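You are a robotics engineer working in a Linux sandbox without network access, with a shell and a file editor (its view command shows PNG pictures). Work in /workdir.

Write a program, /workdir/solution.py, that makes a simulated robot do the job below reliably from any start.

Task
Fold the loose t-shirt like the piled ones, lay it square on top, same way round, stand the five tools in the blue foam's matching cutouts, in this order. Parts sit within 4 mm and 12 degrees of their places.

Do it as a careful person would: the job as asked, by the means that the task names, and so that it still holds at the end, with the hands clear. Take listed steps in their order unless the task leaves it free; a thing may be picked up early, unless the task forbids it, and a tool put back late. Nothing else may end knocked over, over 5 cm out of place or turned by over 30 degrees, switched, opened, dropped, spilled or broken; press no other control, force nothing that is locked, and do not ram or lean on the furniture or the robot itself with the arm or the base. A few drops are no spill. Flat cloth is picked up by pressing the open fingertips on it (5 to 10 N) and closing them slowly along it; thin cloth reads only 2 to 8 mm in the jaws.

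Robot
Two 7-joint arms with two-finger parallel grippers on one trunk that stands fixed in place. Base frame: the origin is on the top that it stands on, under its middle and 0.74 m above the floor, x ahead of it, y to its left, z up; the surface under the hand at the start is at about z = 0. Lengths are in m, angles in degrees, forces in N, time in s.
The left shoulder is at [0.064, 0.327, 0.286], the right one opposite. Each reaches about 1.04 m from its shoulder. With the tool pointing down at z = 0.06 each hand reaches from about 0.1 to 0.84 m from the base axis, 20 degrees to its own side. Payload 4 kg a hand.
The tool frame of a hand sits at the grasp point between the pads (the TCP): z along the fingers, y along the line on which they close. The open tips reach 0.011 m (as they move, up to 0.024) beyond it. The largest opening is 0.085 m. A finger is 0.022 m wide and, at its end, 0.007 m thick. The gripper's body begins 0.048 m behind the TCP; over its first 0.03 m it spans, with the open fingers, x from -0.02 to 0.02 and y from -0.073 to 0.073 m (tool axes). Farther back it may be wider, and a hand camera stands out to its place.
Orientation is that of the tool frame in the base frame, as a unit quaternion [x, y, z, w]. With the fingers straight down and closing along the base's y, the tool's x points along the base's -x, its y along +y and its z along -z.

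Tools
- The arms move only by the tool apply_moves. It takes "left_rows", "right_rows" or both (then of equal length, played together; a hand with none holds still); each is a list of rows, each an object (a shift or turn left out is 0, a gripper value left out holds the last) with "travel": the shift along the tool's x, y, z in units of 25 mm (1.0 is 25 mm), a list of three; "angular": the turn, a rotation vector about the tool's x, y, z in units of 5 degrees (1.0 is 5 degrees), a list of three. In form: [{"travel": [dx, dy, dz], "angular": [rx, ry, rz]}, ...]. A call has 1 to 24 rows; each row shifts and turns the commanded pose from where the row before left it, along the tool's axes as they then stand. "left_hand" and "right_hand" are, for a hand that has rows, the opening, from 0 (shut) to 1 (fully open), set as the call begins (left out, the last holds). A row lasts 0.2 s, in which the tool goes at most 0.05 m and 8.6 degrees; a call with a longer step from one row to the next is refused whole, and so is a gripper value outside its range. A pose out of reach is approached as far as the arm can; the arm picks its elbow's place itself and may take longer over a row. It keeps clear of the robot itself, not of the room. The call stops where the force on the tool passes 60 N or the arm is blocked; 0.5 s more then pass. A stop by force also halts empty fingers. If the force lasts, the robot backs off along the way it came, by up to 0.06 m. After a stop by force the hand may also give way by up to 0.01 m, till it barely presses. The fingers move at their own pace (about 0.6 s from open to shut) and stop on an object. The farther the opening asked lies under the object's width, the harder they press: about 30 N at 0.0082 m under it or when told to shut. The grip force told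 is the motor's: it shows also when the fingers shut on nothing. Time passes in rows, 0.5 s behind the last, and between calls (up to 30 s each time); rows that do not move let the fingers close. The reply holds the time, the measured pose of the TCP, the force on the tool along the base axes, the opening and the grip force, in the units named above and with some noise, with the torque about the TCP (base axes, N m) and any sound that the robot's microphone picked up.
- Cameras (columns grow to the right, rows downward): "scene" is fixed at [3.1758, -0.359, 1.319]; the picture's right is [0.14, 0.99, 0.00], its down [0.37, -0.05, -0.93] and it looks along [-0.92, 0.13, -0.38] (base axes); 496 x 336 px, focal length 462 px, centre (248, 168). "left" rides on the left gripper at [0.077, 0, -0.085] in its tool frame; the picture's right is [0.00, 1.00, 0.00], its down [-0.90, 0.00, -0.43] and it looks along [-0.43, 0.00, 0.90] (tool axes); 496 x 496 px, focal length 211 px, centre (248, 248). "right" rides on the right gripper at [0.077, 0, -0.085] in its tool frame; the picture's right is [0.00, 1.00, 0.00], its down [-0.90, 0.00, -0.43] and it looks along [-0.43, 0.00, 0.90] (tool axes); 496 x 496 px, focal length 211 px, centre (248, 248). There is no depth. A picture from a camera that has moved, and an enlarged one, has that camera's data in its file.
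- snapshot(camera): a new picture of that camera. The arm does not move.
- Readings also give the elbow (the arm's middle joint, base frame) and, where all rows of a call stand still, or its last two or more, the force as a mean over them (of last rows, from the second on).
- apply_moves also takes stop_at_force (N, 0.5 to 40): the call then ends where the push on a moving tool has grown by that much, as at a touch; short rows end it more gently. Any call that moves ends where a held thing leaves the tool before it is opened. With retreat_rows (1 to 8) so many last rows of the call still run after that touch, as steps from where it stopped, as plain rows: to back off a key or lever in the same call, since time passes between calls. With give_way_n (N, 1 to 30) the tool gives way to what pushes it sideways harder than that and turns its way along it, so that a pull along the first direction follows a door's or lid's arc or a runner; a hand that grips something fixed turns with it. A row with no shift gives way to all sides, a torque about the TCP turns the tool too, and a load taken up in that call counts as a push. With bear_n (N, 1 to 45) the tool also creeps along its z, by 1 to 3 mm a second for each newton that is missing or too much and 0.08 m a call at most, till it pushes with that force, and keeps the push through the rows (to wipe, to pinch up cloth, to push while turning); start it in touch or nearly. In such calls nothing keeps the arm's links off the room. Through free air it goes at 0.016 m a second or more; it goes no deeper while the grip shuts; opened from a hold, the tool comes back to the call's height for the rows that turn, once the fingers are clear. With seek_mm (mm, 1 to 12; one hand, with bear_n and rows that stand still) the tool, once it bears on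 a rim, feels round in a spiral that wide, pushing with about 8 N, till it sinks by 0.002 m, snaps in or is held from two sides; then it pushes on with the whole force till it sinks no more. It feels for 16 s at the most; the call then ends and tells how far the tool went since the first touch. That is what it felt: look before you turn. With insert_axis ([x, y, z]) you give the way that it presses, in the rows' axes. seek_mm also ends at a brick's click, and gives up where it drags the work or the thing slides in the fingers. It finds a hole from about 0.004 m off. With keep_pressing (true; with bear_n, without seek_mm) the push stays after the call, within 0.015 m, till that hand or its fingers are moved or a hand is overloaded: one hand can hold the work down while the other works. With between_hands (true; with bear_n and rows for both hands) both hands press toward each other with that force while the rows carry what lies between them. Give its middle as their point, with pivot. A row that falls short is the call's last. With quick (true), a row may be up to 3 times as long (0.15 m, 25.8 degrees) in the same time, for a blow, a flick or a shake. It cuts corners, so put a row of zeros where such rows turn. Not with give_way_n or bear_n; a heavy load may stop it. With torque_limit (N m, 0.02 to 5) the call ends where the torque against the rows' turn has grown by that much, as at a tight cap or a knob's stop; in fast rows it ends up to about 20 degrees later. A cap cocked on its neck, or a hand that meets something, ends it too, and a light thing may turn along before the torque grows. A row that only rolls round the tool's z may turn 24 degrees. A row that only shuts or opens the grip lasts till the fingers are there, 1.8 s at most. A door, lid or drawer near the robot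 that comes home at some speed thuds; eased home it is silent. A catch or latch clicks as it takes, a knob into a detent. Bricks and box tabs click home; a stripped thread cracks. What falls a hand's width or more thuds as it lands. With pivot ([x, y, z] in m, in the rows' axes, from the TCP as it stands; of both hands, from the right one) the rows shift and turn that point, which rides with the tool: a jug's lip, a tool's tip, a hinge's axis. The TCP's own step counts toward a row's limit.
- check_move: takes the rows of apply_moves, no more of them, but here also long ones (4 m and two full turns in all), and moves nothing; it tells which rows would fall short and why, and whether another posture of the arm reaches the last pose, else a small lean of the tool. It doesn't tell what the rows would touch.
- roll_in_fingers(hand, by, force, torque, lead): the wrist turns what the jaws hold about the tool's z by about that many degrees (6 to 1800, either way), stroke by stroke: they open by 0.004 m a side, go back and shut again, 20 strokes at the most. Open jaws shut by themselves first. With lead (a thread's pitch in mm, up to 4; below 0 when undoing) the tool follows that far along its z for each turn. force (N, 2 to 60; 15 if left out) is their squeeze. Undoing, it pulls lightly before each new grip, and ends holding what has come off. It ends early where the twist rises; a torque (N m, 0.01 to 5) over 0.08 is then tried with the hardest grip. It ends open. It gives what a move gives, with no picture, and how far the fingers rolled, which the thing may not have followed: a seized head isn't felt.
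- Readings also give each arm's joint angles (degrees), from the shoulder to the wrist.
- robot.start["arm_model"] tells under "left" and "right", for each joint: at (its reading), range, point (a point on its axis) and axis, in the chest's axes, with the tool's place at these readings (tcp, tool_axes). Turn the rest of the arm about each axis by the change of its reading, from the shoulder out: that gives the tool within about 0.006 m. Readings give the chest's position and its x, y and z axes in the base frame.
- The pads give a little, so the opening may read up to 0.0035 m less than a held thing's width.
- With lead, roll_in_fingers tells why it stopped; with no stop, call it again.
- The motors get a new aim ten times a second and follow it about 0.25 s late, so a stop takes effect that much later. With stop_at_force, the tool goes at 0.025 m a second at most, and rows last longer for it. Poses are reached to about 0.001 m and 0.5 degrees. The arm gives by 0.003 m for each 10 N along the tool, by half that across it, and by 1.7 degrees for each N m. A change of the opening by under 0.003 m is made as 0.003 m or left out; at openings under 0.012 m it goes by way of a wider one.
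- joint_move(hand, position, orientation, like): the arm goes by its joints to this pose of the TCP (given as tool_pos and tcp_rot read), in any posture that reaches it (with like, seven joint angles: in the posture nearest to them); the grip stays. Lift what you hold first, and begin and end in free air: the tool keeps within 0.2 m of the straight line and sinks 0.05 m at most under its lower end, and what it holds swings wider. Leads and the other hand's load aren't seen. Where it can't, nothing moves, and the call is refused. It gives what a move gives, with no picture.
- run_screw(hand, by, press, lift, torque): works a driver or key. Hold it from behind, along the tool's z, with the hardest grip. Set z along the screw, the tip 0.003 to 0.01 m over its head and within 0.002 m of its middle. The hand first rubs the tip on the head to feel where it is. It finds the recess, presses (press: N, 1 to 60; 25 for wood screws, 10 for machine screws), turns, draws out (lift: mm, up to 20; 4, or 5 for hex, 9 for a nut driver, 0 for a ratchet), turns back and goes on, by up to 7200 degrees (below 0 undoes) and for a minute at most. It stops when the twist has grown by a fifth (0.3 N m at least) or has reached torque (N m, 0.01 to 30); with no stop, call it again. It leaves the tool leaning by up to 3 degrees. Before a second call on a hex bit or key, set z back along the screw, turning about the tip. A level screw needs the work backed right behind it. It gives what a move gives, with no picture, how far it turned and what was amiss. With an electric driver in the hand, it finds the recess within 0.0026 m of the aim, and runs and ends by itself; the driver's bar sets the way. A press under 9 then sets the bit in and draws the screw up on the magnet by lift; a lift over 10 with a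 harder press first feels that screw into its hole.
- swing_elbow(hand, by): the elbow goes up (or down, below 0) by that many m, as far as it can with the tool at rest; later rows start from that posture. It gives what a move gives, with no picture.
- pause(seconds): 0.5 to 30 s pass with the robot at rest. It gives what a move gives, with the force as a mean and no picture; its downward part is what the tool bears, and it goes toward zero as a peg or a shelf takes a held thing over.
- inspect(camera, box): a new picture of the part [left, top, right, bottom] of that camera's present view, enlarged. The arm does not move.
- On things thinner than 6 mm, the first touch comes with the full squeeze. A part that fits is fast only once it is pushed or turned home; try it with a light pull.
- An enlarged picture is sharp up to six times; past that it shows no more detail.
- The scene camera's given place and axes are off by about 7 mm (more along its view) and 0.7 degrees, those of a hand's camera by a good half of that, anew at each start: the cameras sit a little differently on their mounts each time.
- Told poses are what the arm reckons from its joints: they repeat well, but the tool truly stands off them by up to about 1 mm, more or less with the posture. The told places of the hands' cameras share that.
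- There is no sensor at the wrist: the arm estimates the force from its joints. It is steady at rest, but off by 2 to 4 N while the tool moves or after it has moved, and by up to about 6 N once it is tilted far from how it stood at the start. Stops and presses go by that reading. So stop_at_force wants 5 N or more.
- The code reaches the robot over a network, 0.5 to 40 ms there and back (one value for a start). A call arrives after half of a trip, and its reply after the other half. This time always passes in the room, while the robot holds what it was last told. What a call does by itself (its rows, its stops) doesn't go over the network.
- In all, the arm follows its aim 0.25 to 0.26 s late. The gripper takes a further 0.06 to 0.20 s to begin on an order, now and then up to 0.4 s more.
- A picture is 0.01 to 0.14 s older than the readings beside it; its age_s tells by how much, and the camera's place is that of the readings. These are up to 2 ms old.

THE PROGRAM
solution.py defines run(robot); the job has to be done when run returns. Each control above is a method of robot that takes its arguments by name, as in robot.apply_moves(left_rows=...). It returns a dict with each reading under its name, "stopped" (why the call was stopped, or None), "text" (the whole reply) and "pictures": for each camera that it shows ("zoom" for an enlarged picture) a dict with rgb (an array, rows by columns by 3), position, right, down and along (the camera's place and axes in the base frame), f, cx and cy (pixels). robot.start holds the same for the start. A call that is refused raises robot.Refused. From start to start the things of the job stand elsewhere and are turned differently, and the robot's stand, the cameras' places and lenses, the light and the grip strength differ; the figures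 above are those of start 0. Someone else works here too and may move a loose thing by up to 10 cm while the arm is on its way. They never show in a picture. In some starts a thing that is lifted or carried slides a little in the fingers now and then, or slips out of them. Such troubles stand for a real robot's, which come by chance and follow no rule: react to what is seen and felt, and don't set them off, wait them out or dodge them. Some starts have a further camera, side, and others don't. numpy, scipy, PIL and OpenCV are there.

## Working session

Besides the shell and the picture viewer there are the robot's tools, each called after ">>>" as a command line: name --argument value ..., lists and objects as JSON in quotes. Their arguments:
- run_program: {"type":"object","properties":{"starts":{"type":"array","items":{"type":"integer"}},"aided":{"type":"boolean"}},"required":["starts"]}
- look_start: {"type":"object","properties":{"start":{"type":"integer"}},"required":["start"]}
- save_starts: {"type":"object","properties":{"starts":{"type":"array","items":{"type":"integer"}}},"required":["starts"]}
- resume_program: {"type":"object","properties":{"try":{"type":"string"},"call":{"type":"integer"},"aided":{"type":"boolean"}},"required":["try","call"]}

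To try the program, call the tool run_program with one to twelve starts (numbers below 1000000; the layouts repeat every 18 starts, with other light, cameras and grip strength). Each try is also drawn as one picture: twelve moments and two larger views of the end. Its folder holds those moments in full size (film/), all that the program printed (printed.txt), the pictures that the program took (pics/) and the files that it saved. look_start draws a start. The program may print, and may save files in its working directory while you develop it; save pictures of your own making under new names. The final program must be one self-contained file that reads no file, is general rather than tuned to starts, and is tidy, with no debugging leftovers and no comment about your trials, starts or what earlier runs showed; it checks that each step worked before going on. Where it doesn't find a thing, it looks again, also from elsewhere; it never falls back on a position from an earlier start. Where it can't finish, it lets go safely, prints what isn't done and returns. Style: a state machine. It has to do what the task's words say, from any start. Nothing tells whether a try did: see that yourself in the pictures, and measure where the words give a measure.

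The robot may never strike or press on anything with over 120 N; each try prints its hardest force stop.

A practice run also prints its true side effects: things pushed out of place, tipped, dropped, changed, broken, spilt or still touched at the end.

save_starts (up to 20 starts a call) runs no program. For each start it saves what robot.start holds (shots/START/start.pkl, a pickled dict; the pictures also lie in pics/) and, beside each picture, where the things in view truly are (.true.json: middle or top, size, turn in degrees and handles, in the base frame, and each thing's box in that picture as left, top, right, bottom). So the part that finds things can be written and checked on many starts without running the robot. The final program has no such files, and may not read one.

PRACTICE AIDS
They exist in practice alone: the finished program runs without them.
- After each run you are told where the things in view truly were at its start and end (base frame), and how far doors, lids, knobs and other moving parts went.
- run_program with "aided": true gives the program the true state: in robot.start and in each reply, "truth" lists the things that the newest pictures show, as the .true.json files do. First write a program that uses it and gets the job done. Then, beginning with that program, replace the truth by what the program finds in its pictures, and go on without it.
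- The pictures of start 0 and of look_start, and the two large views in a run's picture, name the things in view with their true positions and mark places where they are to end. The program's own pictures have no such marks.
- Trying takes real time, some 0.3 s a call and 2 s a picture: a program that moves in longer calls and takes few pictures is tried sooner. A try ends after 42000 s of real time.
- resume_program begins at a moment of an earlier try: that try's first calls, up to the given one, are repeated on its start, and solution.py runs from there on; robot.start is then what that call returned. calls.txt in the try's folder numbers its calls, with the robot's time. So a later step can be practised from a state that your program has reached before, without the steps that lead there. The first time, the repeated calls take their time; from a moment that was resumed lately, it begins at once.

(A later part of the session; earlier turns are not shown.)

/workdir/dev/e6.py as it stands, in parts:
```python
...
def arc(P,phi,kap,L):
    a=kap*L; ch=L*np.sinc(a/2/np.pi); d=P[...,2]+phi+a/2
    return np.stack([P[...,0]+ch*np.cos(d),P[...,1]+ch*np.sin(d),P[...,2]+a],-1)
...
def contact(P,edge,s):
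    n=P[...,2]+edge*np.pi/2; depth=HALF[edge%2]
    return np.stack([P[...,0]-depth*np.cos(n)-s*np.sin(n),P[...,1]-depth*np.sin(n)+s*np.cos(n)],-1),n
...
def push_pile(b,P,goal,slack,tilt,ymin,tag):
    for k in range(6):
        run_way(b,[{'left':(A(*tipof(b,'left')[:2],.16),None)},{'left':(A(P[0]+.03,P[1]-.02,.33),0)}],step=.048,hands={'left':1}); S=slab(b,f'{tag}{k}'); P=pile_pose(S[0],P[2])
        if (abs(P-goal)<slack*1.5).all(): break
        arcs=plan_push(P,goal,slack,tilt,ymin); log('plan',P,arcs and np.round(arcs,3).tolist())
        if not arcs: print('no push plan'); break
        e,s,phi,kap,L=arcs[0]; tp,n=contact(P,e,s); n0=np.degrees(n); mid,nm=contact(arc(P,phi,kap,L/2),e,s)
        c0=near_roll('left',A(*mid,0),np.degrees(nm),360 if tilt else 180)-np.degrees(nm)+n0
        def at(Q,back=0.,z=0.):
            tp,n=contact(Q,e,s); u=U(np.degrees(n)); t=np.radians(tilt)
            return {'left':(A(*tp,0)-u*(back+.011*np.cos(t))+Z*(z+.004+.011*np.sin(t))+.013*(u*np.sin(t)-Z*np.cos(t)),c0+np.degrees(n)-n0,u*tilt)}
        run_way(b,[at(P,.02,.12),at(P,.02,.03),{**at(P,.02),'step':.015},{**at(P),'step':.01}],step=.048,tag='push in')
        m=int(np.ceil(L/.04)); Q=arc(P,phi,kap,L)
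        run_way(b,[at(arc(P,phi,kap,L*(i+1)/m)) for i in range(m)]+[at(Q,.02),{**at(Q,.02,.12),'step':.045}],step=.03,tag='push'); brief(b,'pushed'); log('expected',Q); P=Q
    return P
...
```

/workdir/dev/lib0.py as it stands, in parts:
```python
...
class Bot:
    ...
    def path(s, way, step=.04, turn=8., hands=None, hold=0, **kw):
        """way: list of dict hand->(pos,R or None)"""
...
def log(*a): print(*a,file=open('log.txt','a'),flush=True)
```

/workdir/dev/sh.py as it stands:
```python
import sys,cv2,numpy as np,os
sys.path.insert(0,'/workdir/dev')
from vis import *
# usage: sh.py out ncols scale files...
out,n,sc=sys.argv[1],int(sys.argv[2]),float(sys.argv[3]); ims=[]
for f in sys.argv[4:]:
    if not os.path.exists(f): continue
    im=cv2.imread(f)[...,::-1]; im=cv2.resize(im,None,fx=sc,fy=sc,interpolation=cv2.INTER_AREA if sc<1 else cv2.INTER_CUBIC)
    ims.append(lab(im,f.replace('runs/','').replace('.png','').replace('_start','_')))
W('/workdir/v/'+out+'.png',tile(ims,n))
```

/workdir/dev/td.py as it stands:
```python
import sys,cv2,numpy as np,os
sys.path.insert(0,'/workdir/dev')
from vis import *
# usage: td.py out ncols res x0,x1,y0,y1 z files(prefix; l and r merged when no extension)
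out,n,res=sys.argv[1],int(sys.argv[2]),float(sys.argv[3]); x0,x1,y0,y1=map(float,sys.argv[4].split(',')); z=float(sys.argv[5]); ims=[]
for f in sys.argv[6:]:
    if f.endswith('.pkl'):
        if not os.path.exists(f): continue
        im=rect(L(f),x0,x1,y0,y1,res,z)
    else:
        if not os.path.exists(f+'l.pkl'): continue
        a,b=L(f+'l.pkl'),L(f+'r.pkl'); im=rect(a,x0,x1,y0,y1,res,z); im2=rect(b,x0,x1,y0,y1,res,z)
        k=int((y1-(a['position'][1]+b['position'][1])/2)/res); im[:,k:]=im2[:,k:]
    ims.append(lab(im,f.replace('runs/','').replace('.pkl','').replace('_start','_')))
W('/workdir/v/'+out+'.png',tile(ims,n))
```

View /workdir/v/a.png

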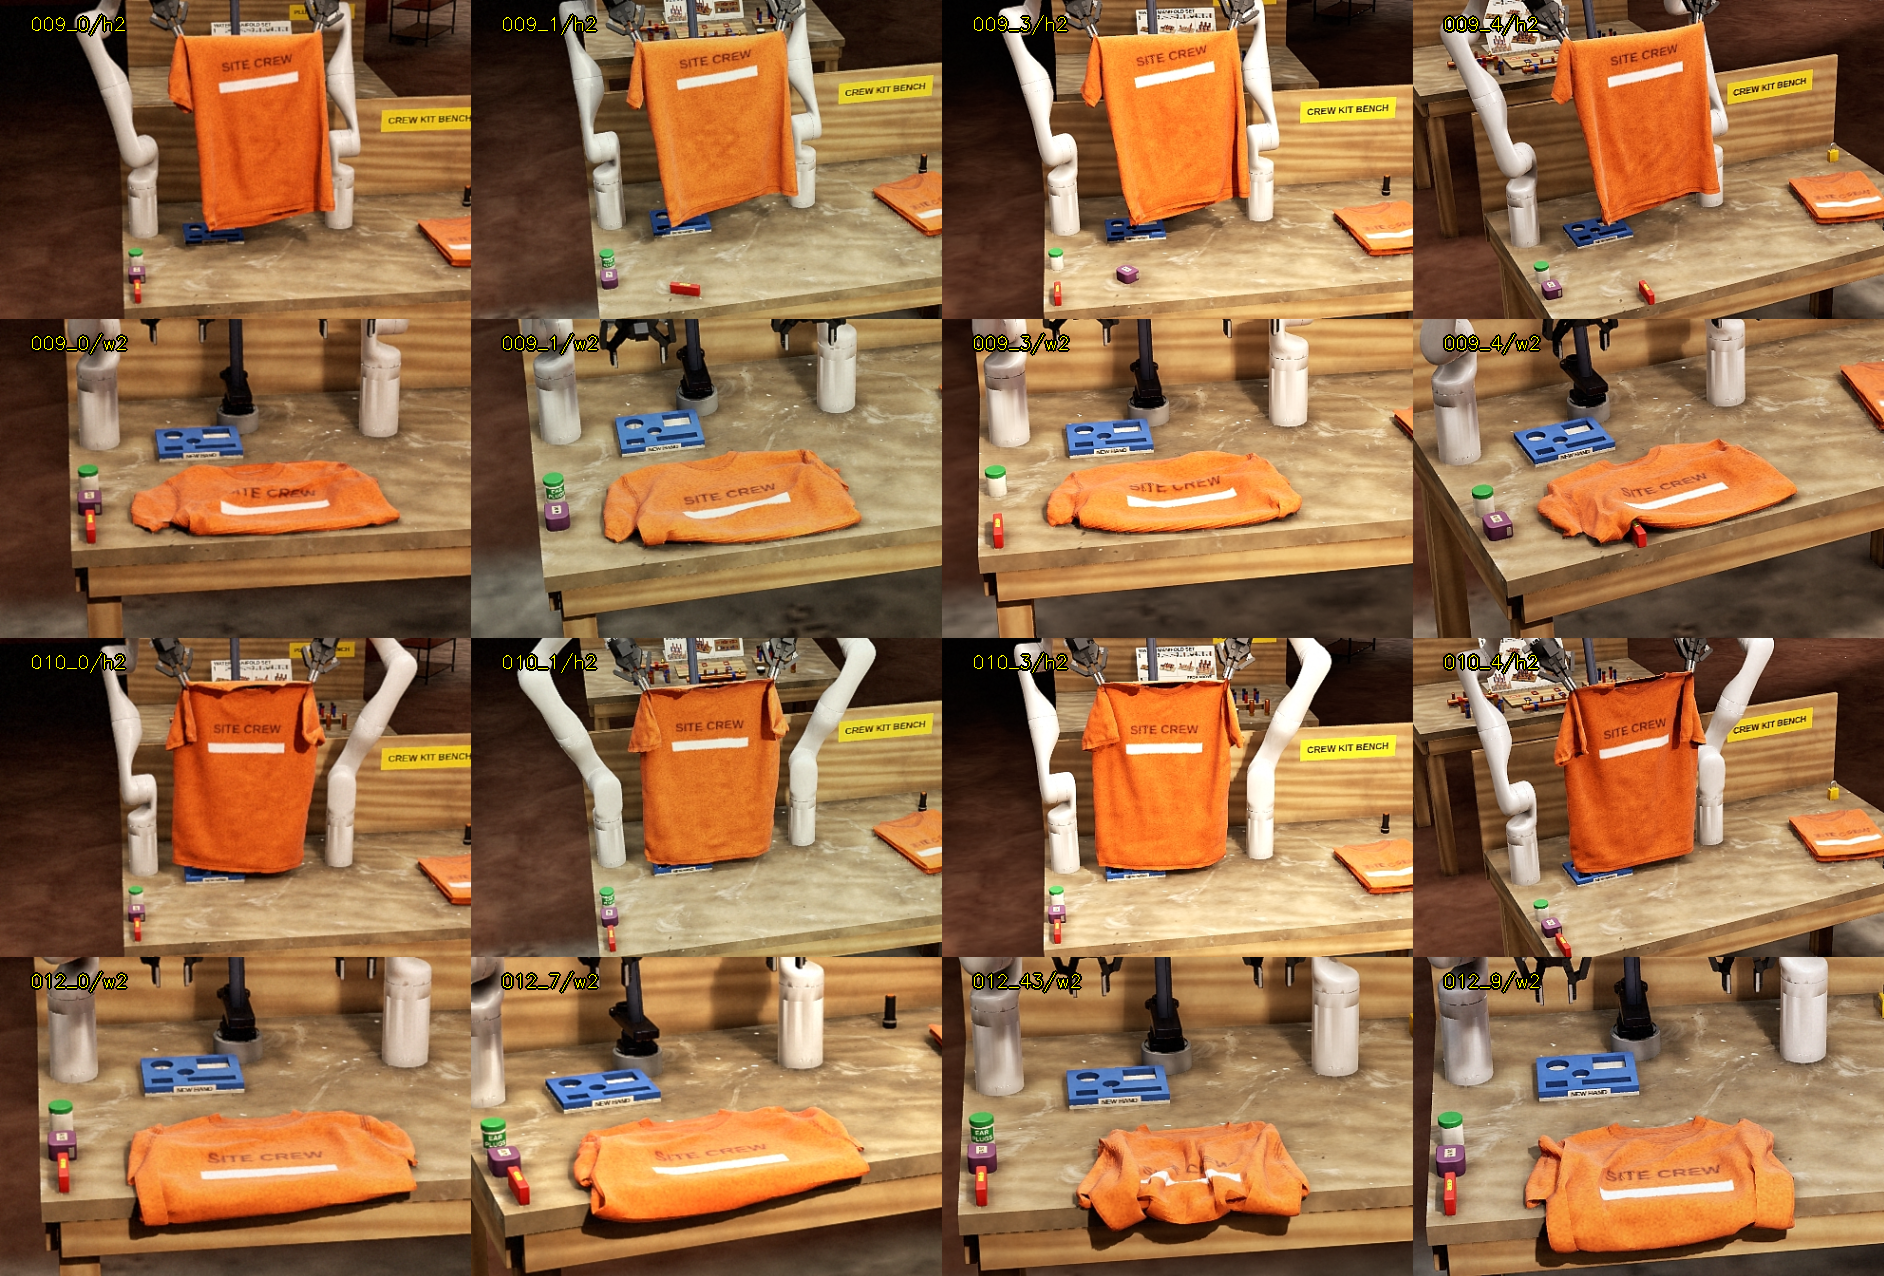

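```bash
cd /workdir; for s in 0 1 3 7 14 43; do echo == $s; grep -E "^(pa|pb|plan|expected)" runs/012_start$s/log.txt | sed -E 's/, 0\.0[02]9\]/]/g; s/^plan \[[^]]*\]/   plan/; s/^expected/   exp/' | cut -c1-110 | python3 -c "
import sys,re,math
o=''
for l in sys.stdin:
    l=l.strip()
    if l.startswith('exp'):
        v=[float(x) for x in re.findall(r'-?[\d.]+',l)]; o+=f' => {v[0]:.3f} {v[1]:.3f} {math.degrees(v[2])+90:.0f}'
    elif l.startswith('plan'):
        v=[float(x) for x in re.findall(r'-?[\d.]+',l)]; o+=f' push e{v[0]:.0f} s{v[1]} sl{(math.degrees(v[2])-90*v[0]+180)%360-180:.0f} L{v[4]}' if v else ' none'
    else: o+='\n'+re.sub(r'[\[\]\(\),]','',l)
print(o[1:])"; done
```

```text
== 0
pa0 0.273 0.726 94.0 0.269 0.729 92.0 push e3 s0.132 sl0 L0.135 => 0.249 0.594 64
pa1 0.241 0.615 57.0 0.246 0.615 55.0 push e0 s0.071 sl24 L0.227 => 0.421 0.489 5
pa2 0.384 0.496 -4.0 0.394 0.507 -4.0 push e1 s-0.006 sl-9 L0.044 => 0.427 0.487 -2
pa3 0.42 0.488 -3.0 0.422 0.501 -3.0
pb0 0.42 0.488 -3.0 0.422 0.501 -3.0 push e0 s-0.088 sl-11 L0.059 => 0.411 0.430 9
pb1 0.418 0.442 9.0 0.408 0.467 6.0 push e2 s-0.079 sl-18 L0.342
== 1
pa0 0.184 0.75 107.0 0.18 0.757 105.0 push e3 s0.122 sl13 L0.157 => 0.213 0.599 68
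pa1 0.19 0.627 58.0 0.195 0.627 55.0 push e0 s0.035 sl28 L0.279 => 0.421 0.489 5
pa2 0.385 0.489 -2.0 0.394 0.5 -2.0 push e1 s0.005 sl-4 L0.039 => 0.423 0.485 -2
pa3 0.417 0.483 -3.0 0.42 0.496 -3.0
pb0 
== 3
pa0 0.252 0.723 97.0 0.248 0.724 94.0 push e3 s0.132 sl0 L0.135 => 0.235 0.590 67
pa1 0.224 0.608 61.0 0.228 0.608 58.0 push e0 s0.069 sl26 L0.239 => 0.421 0.489 5
pa2 0.382 0.491 -5.0 0.393 0.502 -5.0 push e1 s-0.003 sl-16 L0.046 => 0.426 0.476 -2
pa3 0.42 0.478 -2.0 0.422 0.492 -3.0
pb0 0.42 0.478 -2.0 0.422 0.492 -3.0 push e3 s-0.087 sl-12 L0.09 => 0.330 0.487 15
pb1 0.342 0.471 20.0 0.344 0.48 19.0 push e2 s-0.056 sl-30 L0.279 => 0.242 0.717 84
pb2 0.254 0.654 93.0 0.264 0.649 84.0 push e1 s-0.069 sl4 L0.062 => 0.243 0.716 99
pb3 0.224 0.715 104.0 0.237 0.7 94.0 push e3 s0.042 sl23 L0.088 => 0.268 0.639 90
pb4 0.256 0.648 90.0 0.263 0.651 83.0 push e1 s-0.084 sl5 L0.07 => 0.245 0.717 98
pb5 0.234 0.704 103.0 0.244 0.695 96.0
== 7
pa0 0.185 0.75 80.0 0.183 0.758 77.0 push e3 s0.097 sl9 L0.036 => 0.182 0.714 73
pa1 0.178 0.719 72.0 0.178 0.718 69.0 push e0 s0.089 sl9 L0.355 => 0.424 0.492 5
pa2 0.404 0.498 -2.0 0.411 0.51 -2.0
pb0 0.404 0.498 -2.0 0.411 0.51 -2.0 push e3 s-0.074 sl-4 L0.075 => 0.330 0.499 8
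pb1 0.343 0.488 15.0 0.348 0.497 14.0 push e2 s-0.07 sl-13 L0.323 => 0.184 0.754 73
pb2 0.176 0.692 89.0 0.165 0.698 89.0 none
== 14
pa0 0.275 0.765 101.0 0.271 0.765 98.0 push e3 s0.131 sl20 L0.188 => 0.290 0.584 48
pa1 0.273 0.64 36.0 0.285 0.643 33.0 push e0 s0.015 sl24 L0.214 => 0.421 0.489 5
pa2 0.41 0.489 4.0 0.412 0.499 3.0
pb0 0.41 0.489 4.0 0.412 0.499 3.0 push e0 s-0.084 sl-7 L0.078 => 0.416 0.411 17
pb1 0.417 0.424 16.0 0.419 0.441 14.0 push e2 s-0.03 sl-27 L0.388 => 0.268 0.757 86
pb2 0.293 0.66 103.0 0.32 0.658 87.0 push e1 s0.014 sl1 L0.104 => 0.270 0.762 100
pb3 0.264 0.763 101.0 0.291 0.764 85.0
== 43
pa0 0.185 0.75 80.0 0.183 0.758 77.0 push e3 s0.097 sl9 L0.036 => 0.182 0.714 73
pa1 0.179 0.719 71.0 0.179 0.718 69.0 push e0 s0.086 sl9 L0.353 => 0.424 0.492 5
pa2 0.4 0.495 0.0 0.407 0.507 -1.0 push e1 s-0.008 sl-6 L0.023 => 0.423 0.493 1
pa3 0.417 0.492 1.0 0.416 0.505 0.0
pb0 0.417 0.492 1.0 0.416 0.505 0.0 push e3 s-0.074 sl-4 L0.075 => 0.343 0.489 11
pb1 0.354 0.485 14.0 0.353 0.495 12.0 push e2 s-0.074 sl-11 L0.333 => 0.184 0.754 72
pb2 0.195 0.687 89.0 0.21 0.691 81.0 none
```

```bash
cd /workdir; cat > /tmp/fit.py <<'E'
import re,glob,numpy as np,sys
from scipy.optimize import least_squares
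sys.path.insert(0,'/workdir'); from solution import arc,contact,wrap
D=[]
for f in sorted(glob.glob('runs/012_start*/log.txt')):
    L=[l for l in open(f) if re.match(r'(pa|pb|plan)',l)]
    num=lambda l:[float(x) for x in re.findall(r'-?\d+\.?\d*',l.split(' ',1)[1])]
    for a,p,b in zip(L,L[1:],L[2:]):
        if p.startswith('plan') and a.startswith('pa') and len(num(b))==8:
            a,p,b=num(a),num(p),num(b); mean=lambda v:np.array([(v[0]+v[4])/2,(v[1]+v[5])/2,np.radians((v[3]+v[7])/2-90)])
            D.append((np.array(p[:3]),p[3:8],mean(a),mean(b),f[9:-8]))
def sim(P0,a,S,c2,mu,hx,hy,cx):
    e,s,phi,kap,L=a; e=int(e); S=S.copy(); N=200; H=(hx,hy)[e%2]
    def fingers(f):
        tp,n=contact(arc(P0,phi,kap,L*max(f,0)),e,s); u=np.array([np.cos(n),np.sin(n)]); v=np.array([-u[1],u[0]]); tp=tp+u*min(f,0)*L
        return [tp+v*.046,tp-v*.046]
    fs=np.r_[np.linspace(-.02/L,0,15),np.linspace(0,1,N)[1:]]; prev=fingers(fs[0])
    for f in fs[1:]:
        F=fingers(f); n=S[2]+e*np.pi/2; u=np.array([np.cos(n),np.sin(n)]); v=np.array([-u[1],u[0]]); com=S[:2]+cx*np.array([np.cos(S[2]),np.sin(S[2])])
        lam=np.zeros((2,2)); t=np.zeros(3); J=[];b=[]
        for p,q in zip(F,prev):
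            r=p-com; J.append([np.array([*d,r[0]*d[1]-r[1]*d[0]]) for d in (u,v)]); b.append(((p-S[:2])@u+H,(p-q)@v))
        Wt=np.array([1,1,1/c2])
        for it in range(12):
            for i in range(2):
                for k in range(2):
                    j=J[i][k]; new=lam[i,k]+(b[i][k]-j@t)/(j@(Wt*j)); new=max(new,0) if k==0 else np.clip(new,-mu*lam[i,0],mu*lam[i,0])
                    t+=Wt*j*(new-lam[i,k]); lam[i,k]=new
        S[2]+=t[2]; S[:2]=com+t[:2]-cx*np.array([np.cos(S[2]),np.sin(S[2])]); prev=F
    return S
def res(x): return np.concatenate([(sim(P,a,S,*x)-E)*[1,1,.2] for P,a,S,E,_ in D])
r=least_squares(res,[.02,.8,.18,.14,0.],x_scale=[.01,.3,.01,.01,.02],diff_step=.02,max_nfev=14,loss='soft_l1',f_scale=.005); print(r.x.round(4),len(D),np.sqrt(np.mean(r.fun**2)))
print((r.fun.reshape(-1,3)*[1000,1000,5*57.3]).round().astype(int).T)
E
timeout 550 python3 /tmp/fit.py
```

```text
[0.014  0.344  0.1813 0.1383 0.0292] 25 0.004307521863822207
[[ 0  1  2  7 -9  1  3 -5  1 -5  6  3 -5  0  2  2  2  3 -2  2  4 -9  2  2  0]
 [-5 -5  1 -2 -4  2 -1 -2 -2  1 -3 -2  1  1  1 -4  2  2 -1  3  2 -4 -5 -3  2]
 [ 4 -1  1  2 -1  1  2  0  0  0  0  3  0  1  0  0  0  2 -3  0  1 -2  3  0  1]]
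```

```bash
cd /workdir; python3 dev/sh.py a 4 0.95 $(for s in 43 13; do for k in h3 d3 w3 pb0; do echo runs/012_start$s/$k.png; done; done); grep -E "lift3|hang3|draped" runs/012_start{43,13}/log.txt | cut -c1-230 | sed 's/ real=[0-9]*//; s/F\[[^]]*\]//g'
```

```text
runs/012_start43/log.txt:[106] lift3 t=215.1 | l [0.301 0.303 0.611] g8.8  gf38.1 q[ -90   25 -159   65   40  118   46] | r [0.298 0.075 0.61 ] g6.7  gf37.7 q[ 61  11   3  37  -1 105  27
runs/012_start43/log.txt:[107] hang3 t=217.2 | l [0.276 0.562 0.615] g8.8  gf38.7 q[-120   22 -135   55   45  118  104] | r [0.279 0.333 0.614] g6.7  gf38.0 q[72 28  1 26 -1 79 15]
runs/012_start43/log.txt:[109] draped t=222.3 | l [0.302 0.57  0.055] g8.4  gf38.4 q[-88  46 -65 124  58  50  75] | r [0.31  0.336 0.06 ] g6.7  gf38.5 q[70 69  1 28 -1 81 16]
runs/012_start13/log.txt:[99] lift3 t=215.5 | l [ 0.465 -0.107  0.118] g6.1  gf33.4 q[ 65  46  32  75 -25  62 -32] | r [ 0.615 -0.136  0.102] g6.4  gf18.6 q[ 14  47 -10  70   8  63 14
runs/012_start13/log.txt:[100] hang3 t=217.4 | l [ 0.458 -0.066  0.158] g6.1  gf33.5 q[ 63  37  32  82 -22  60 -24] | r [ 0.605 -0.108  0.144] g6.4  gf19.3 q[  7  46 -30  69  22  68 128]
runs/012_start13/log.txt:[103] draped t=226.3 | l [0.307 0.505 0.057] g6.1  gf32.9 q[ -9  27  38 131 -34  34 163] | r [0.306 0.333 0.067] g6.1  gf17.6 q[ 65  64 -14  40  13  72  10]
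```

View /workdir/v/a.png

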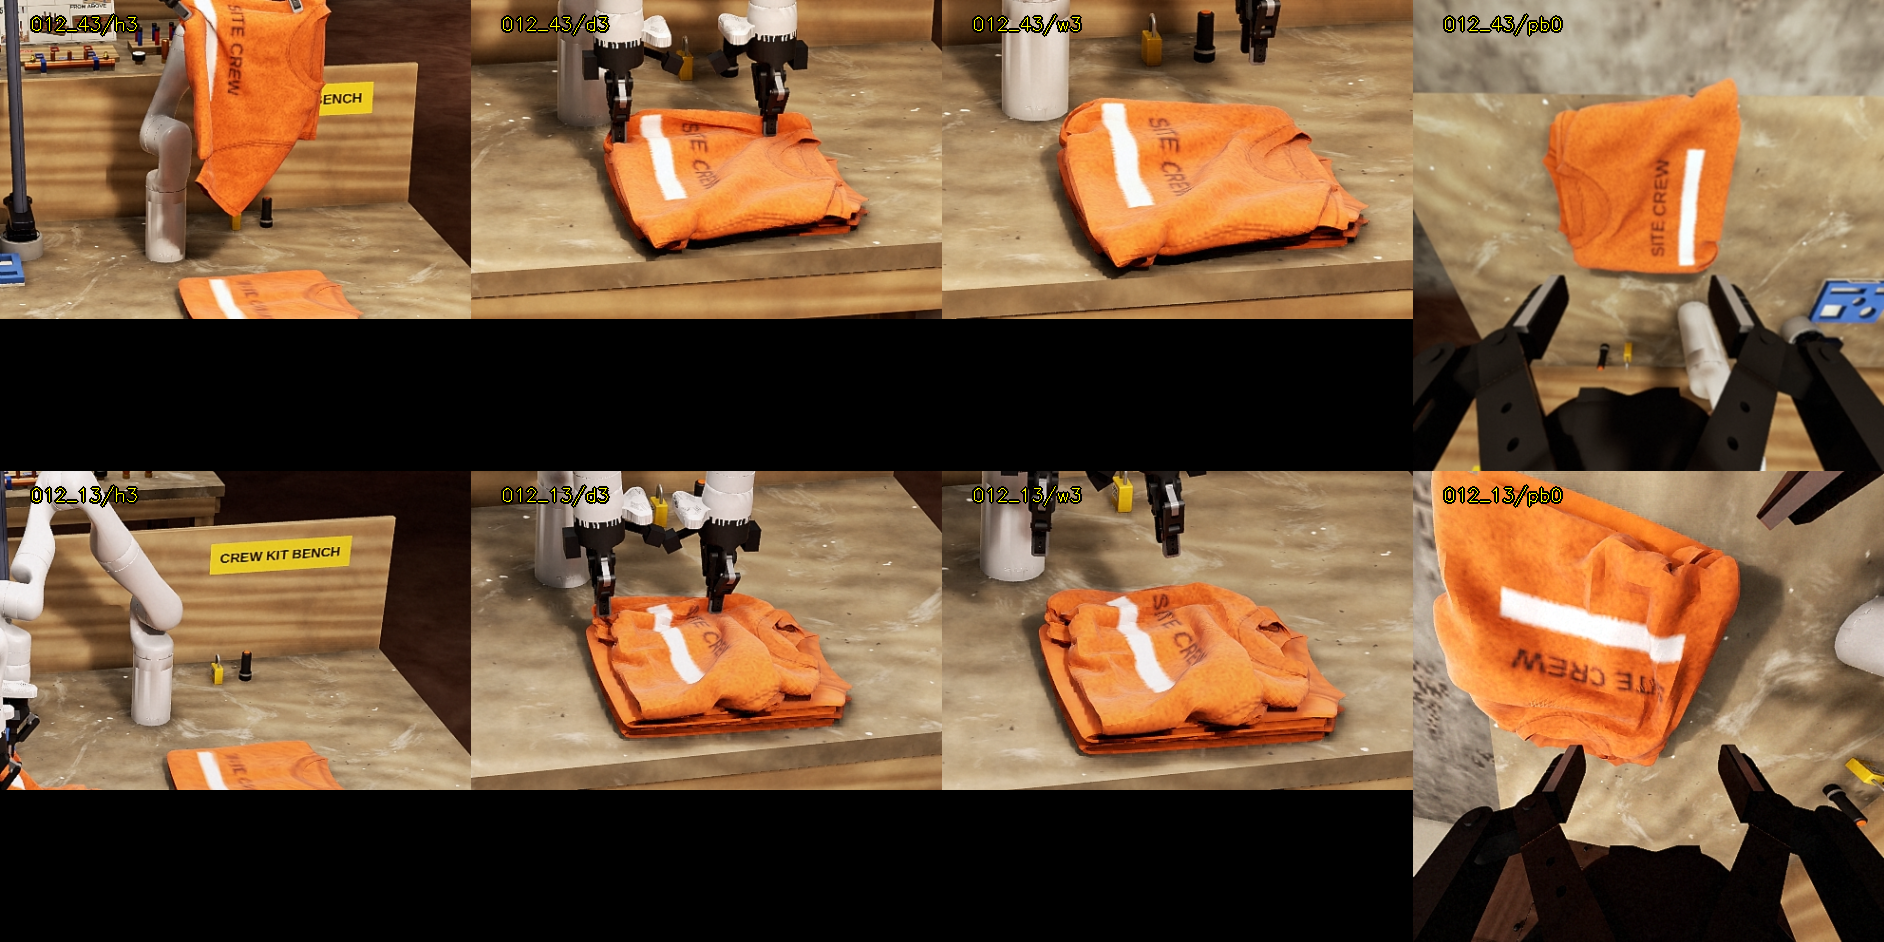

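```bash
cd /workdir; python3 dev/td.py a 2 0.00065 0.27,0.52,-0.3,0.32 0.003 runs/012_start{7,43,13,3}/s1r.pkl
```

```text
(no output)
```

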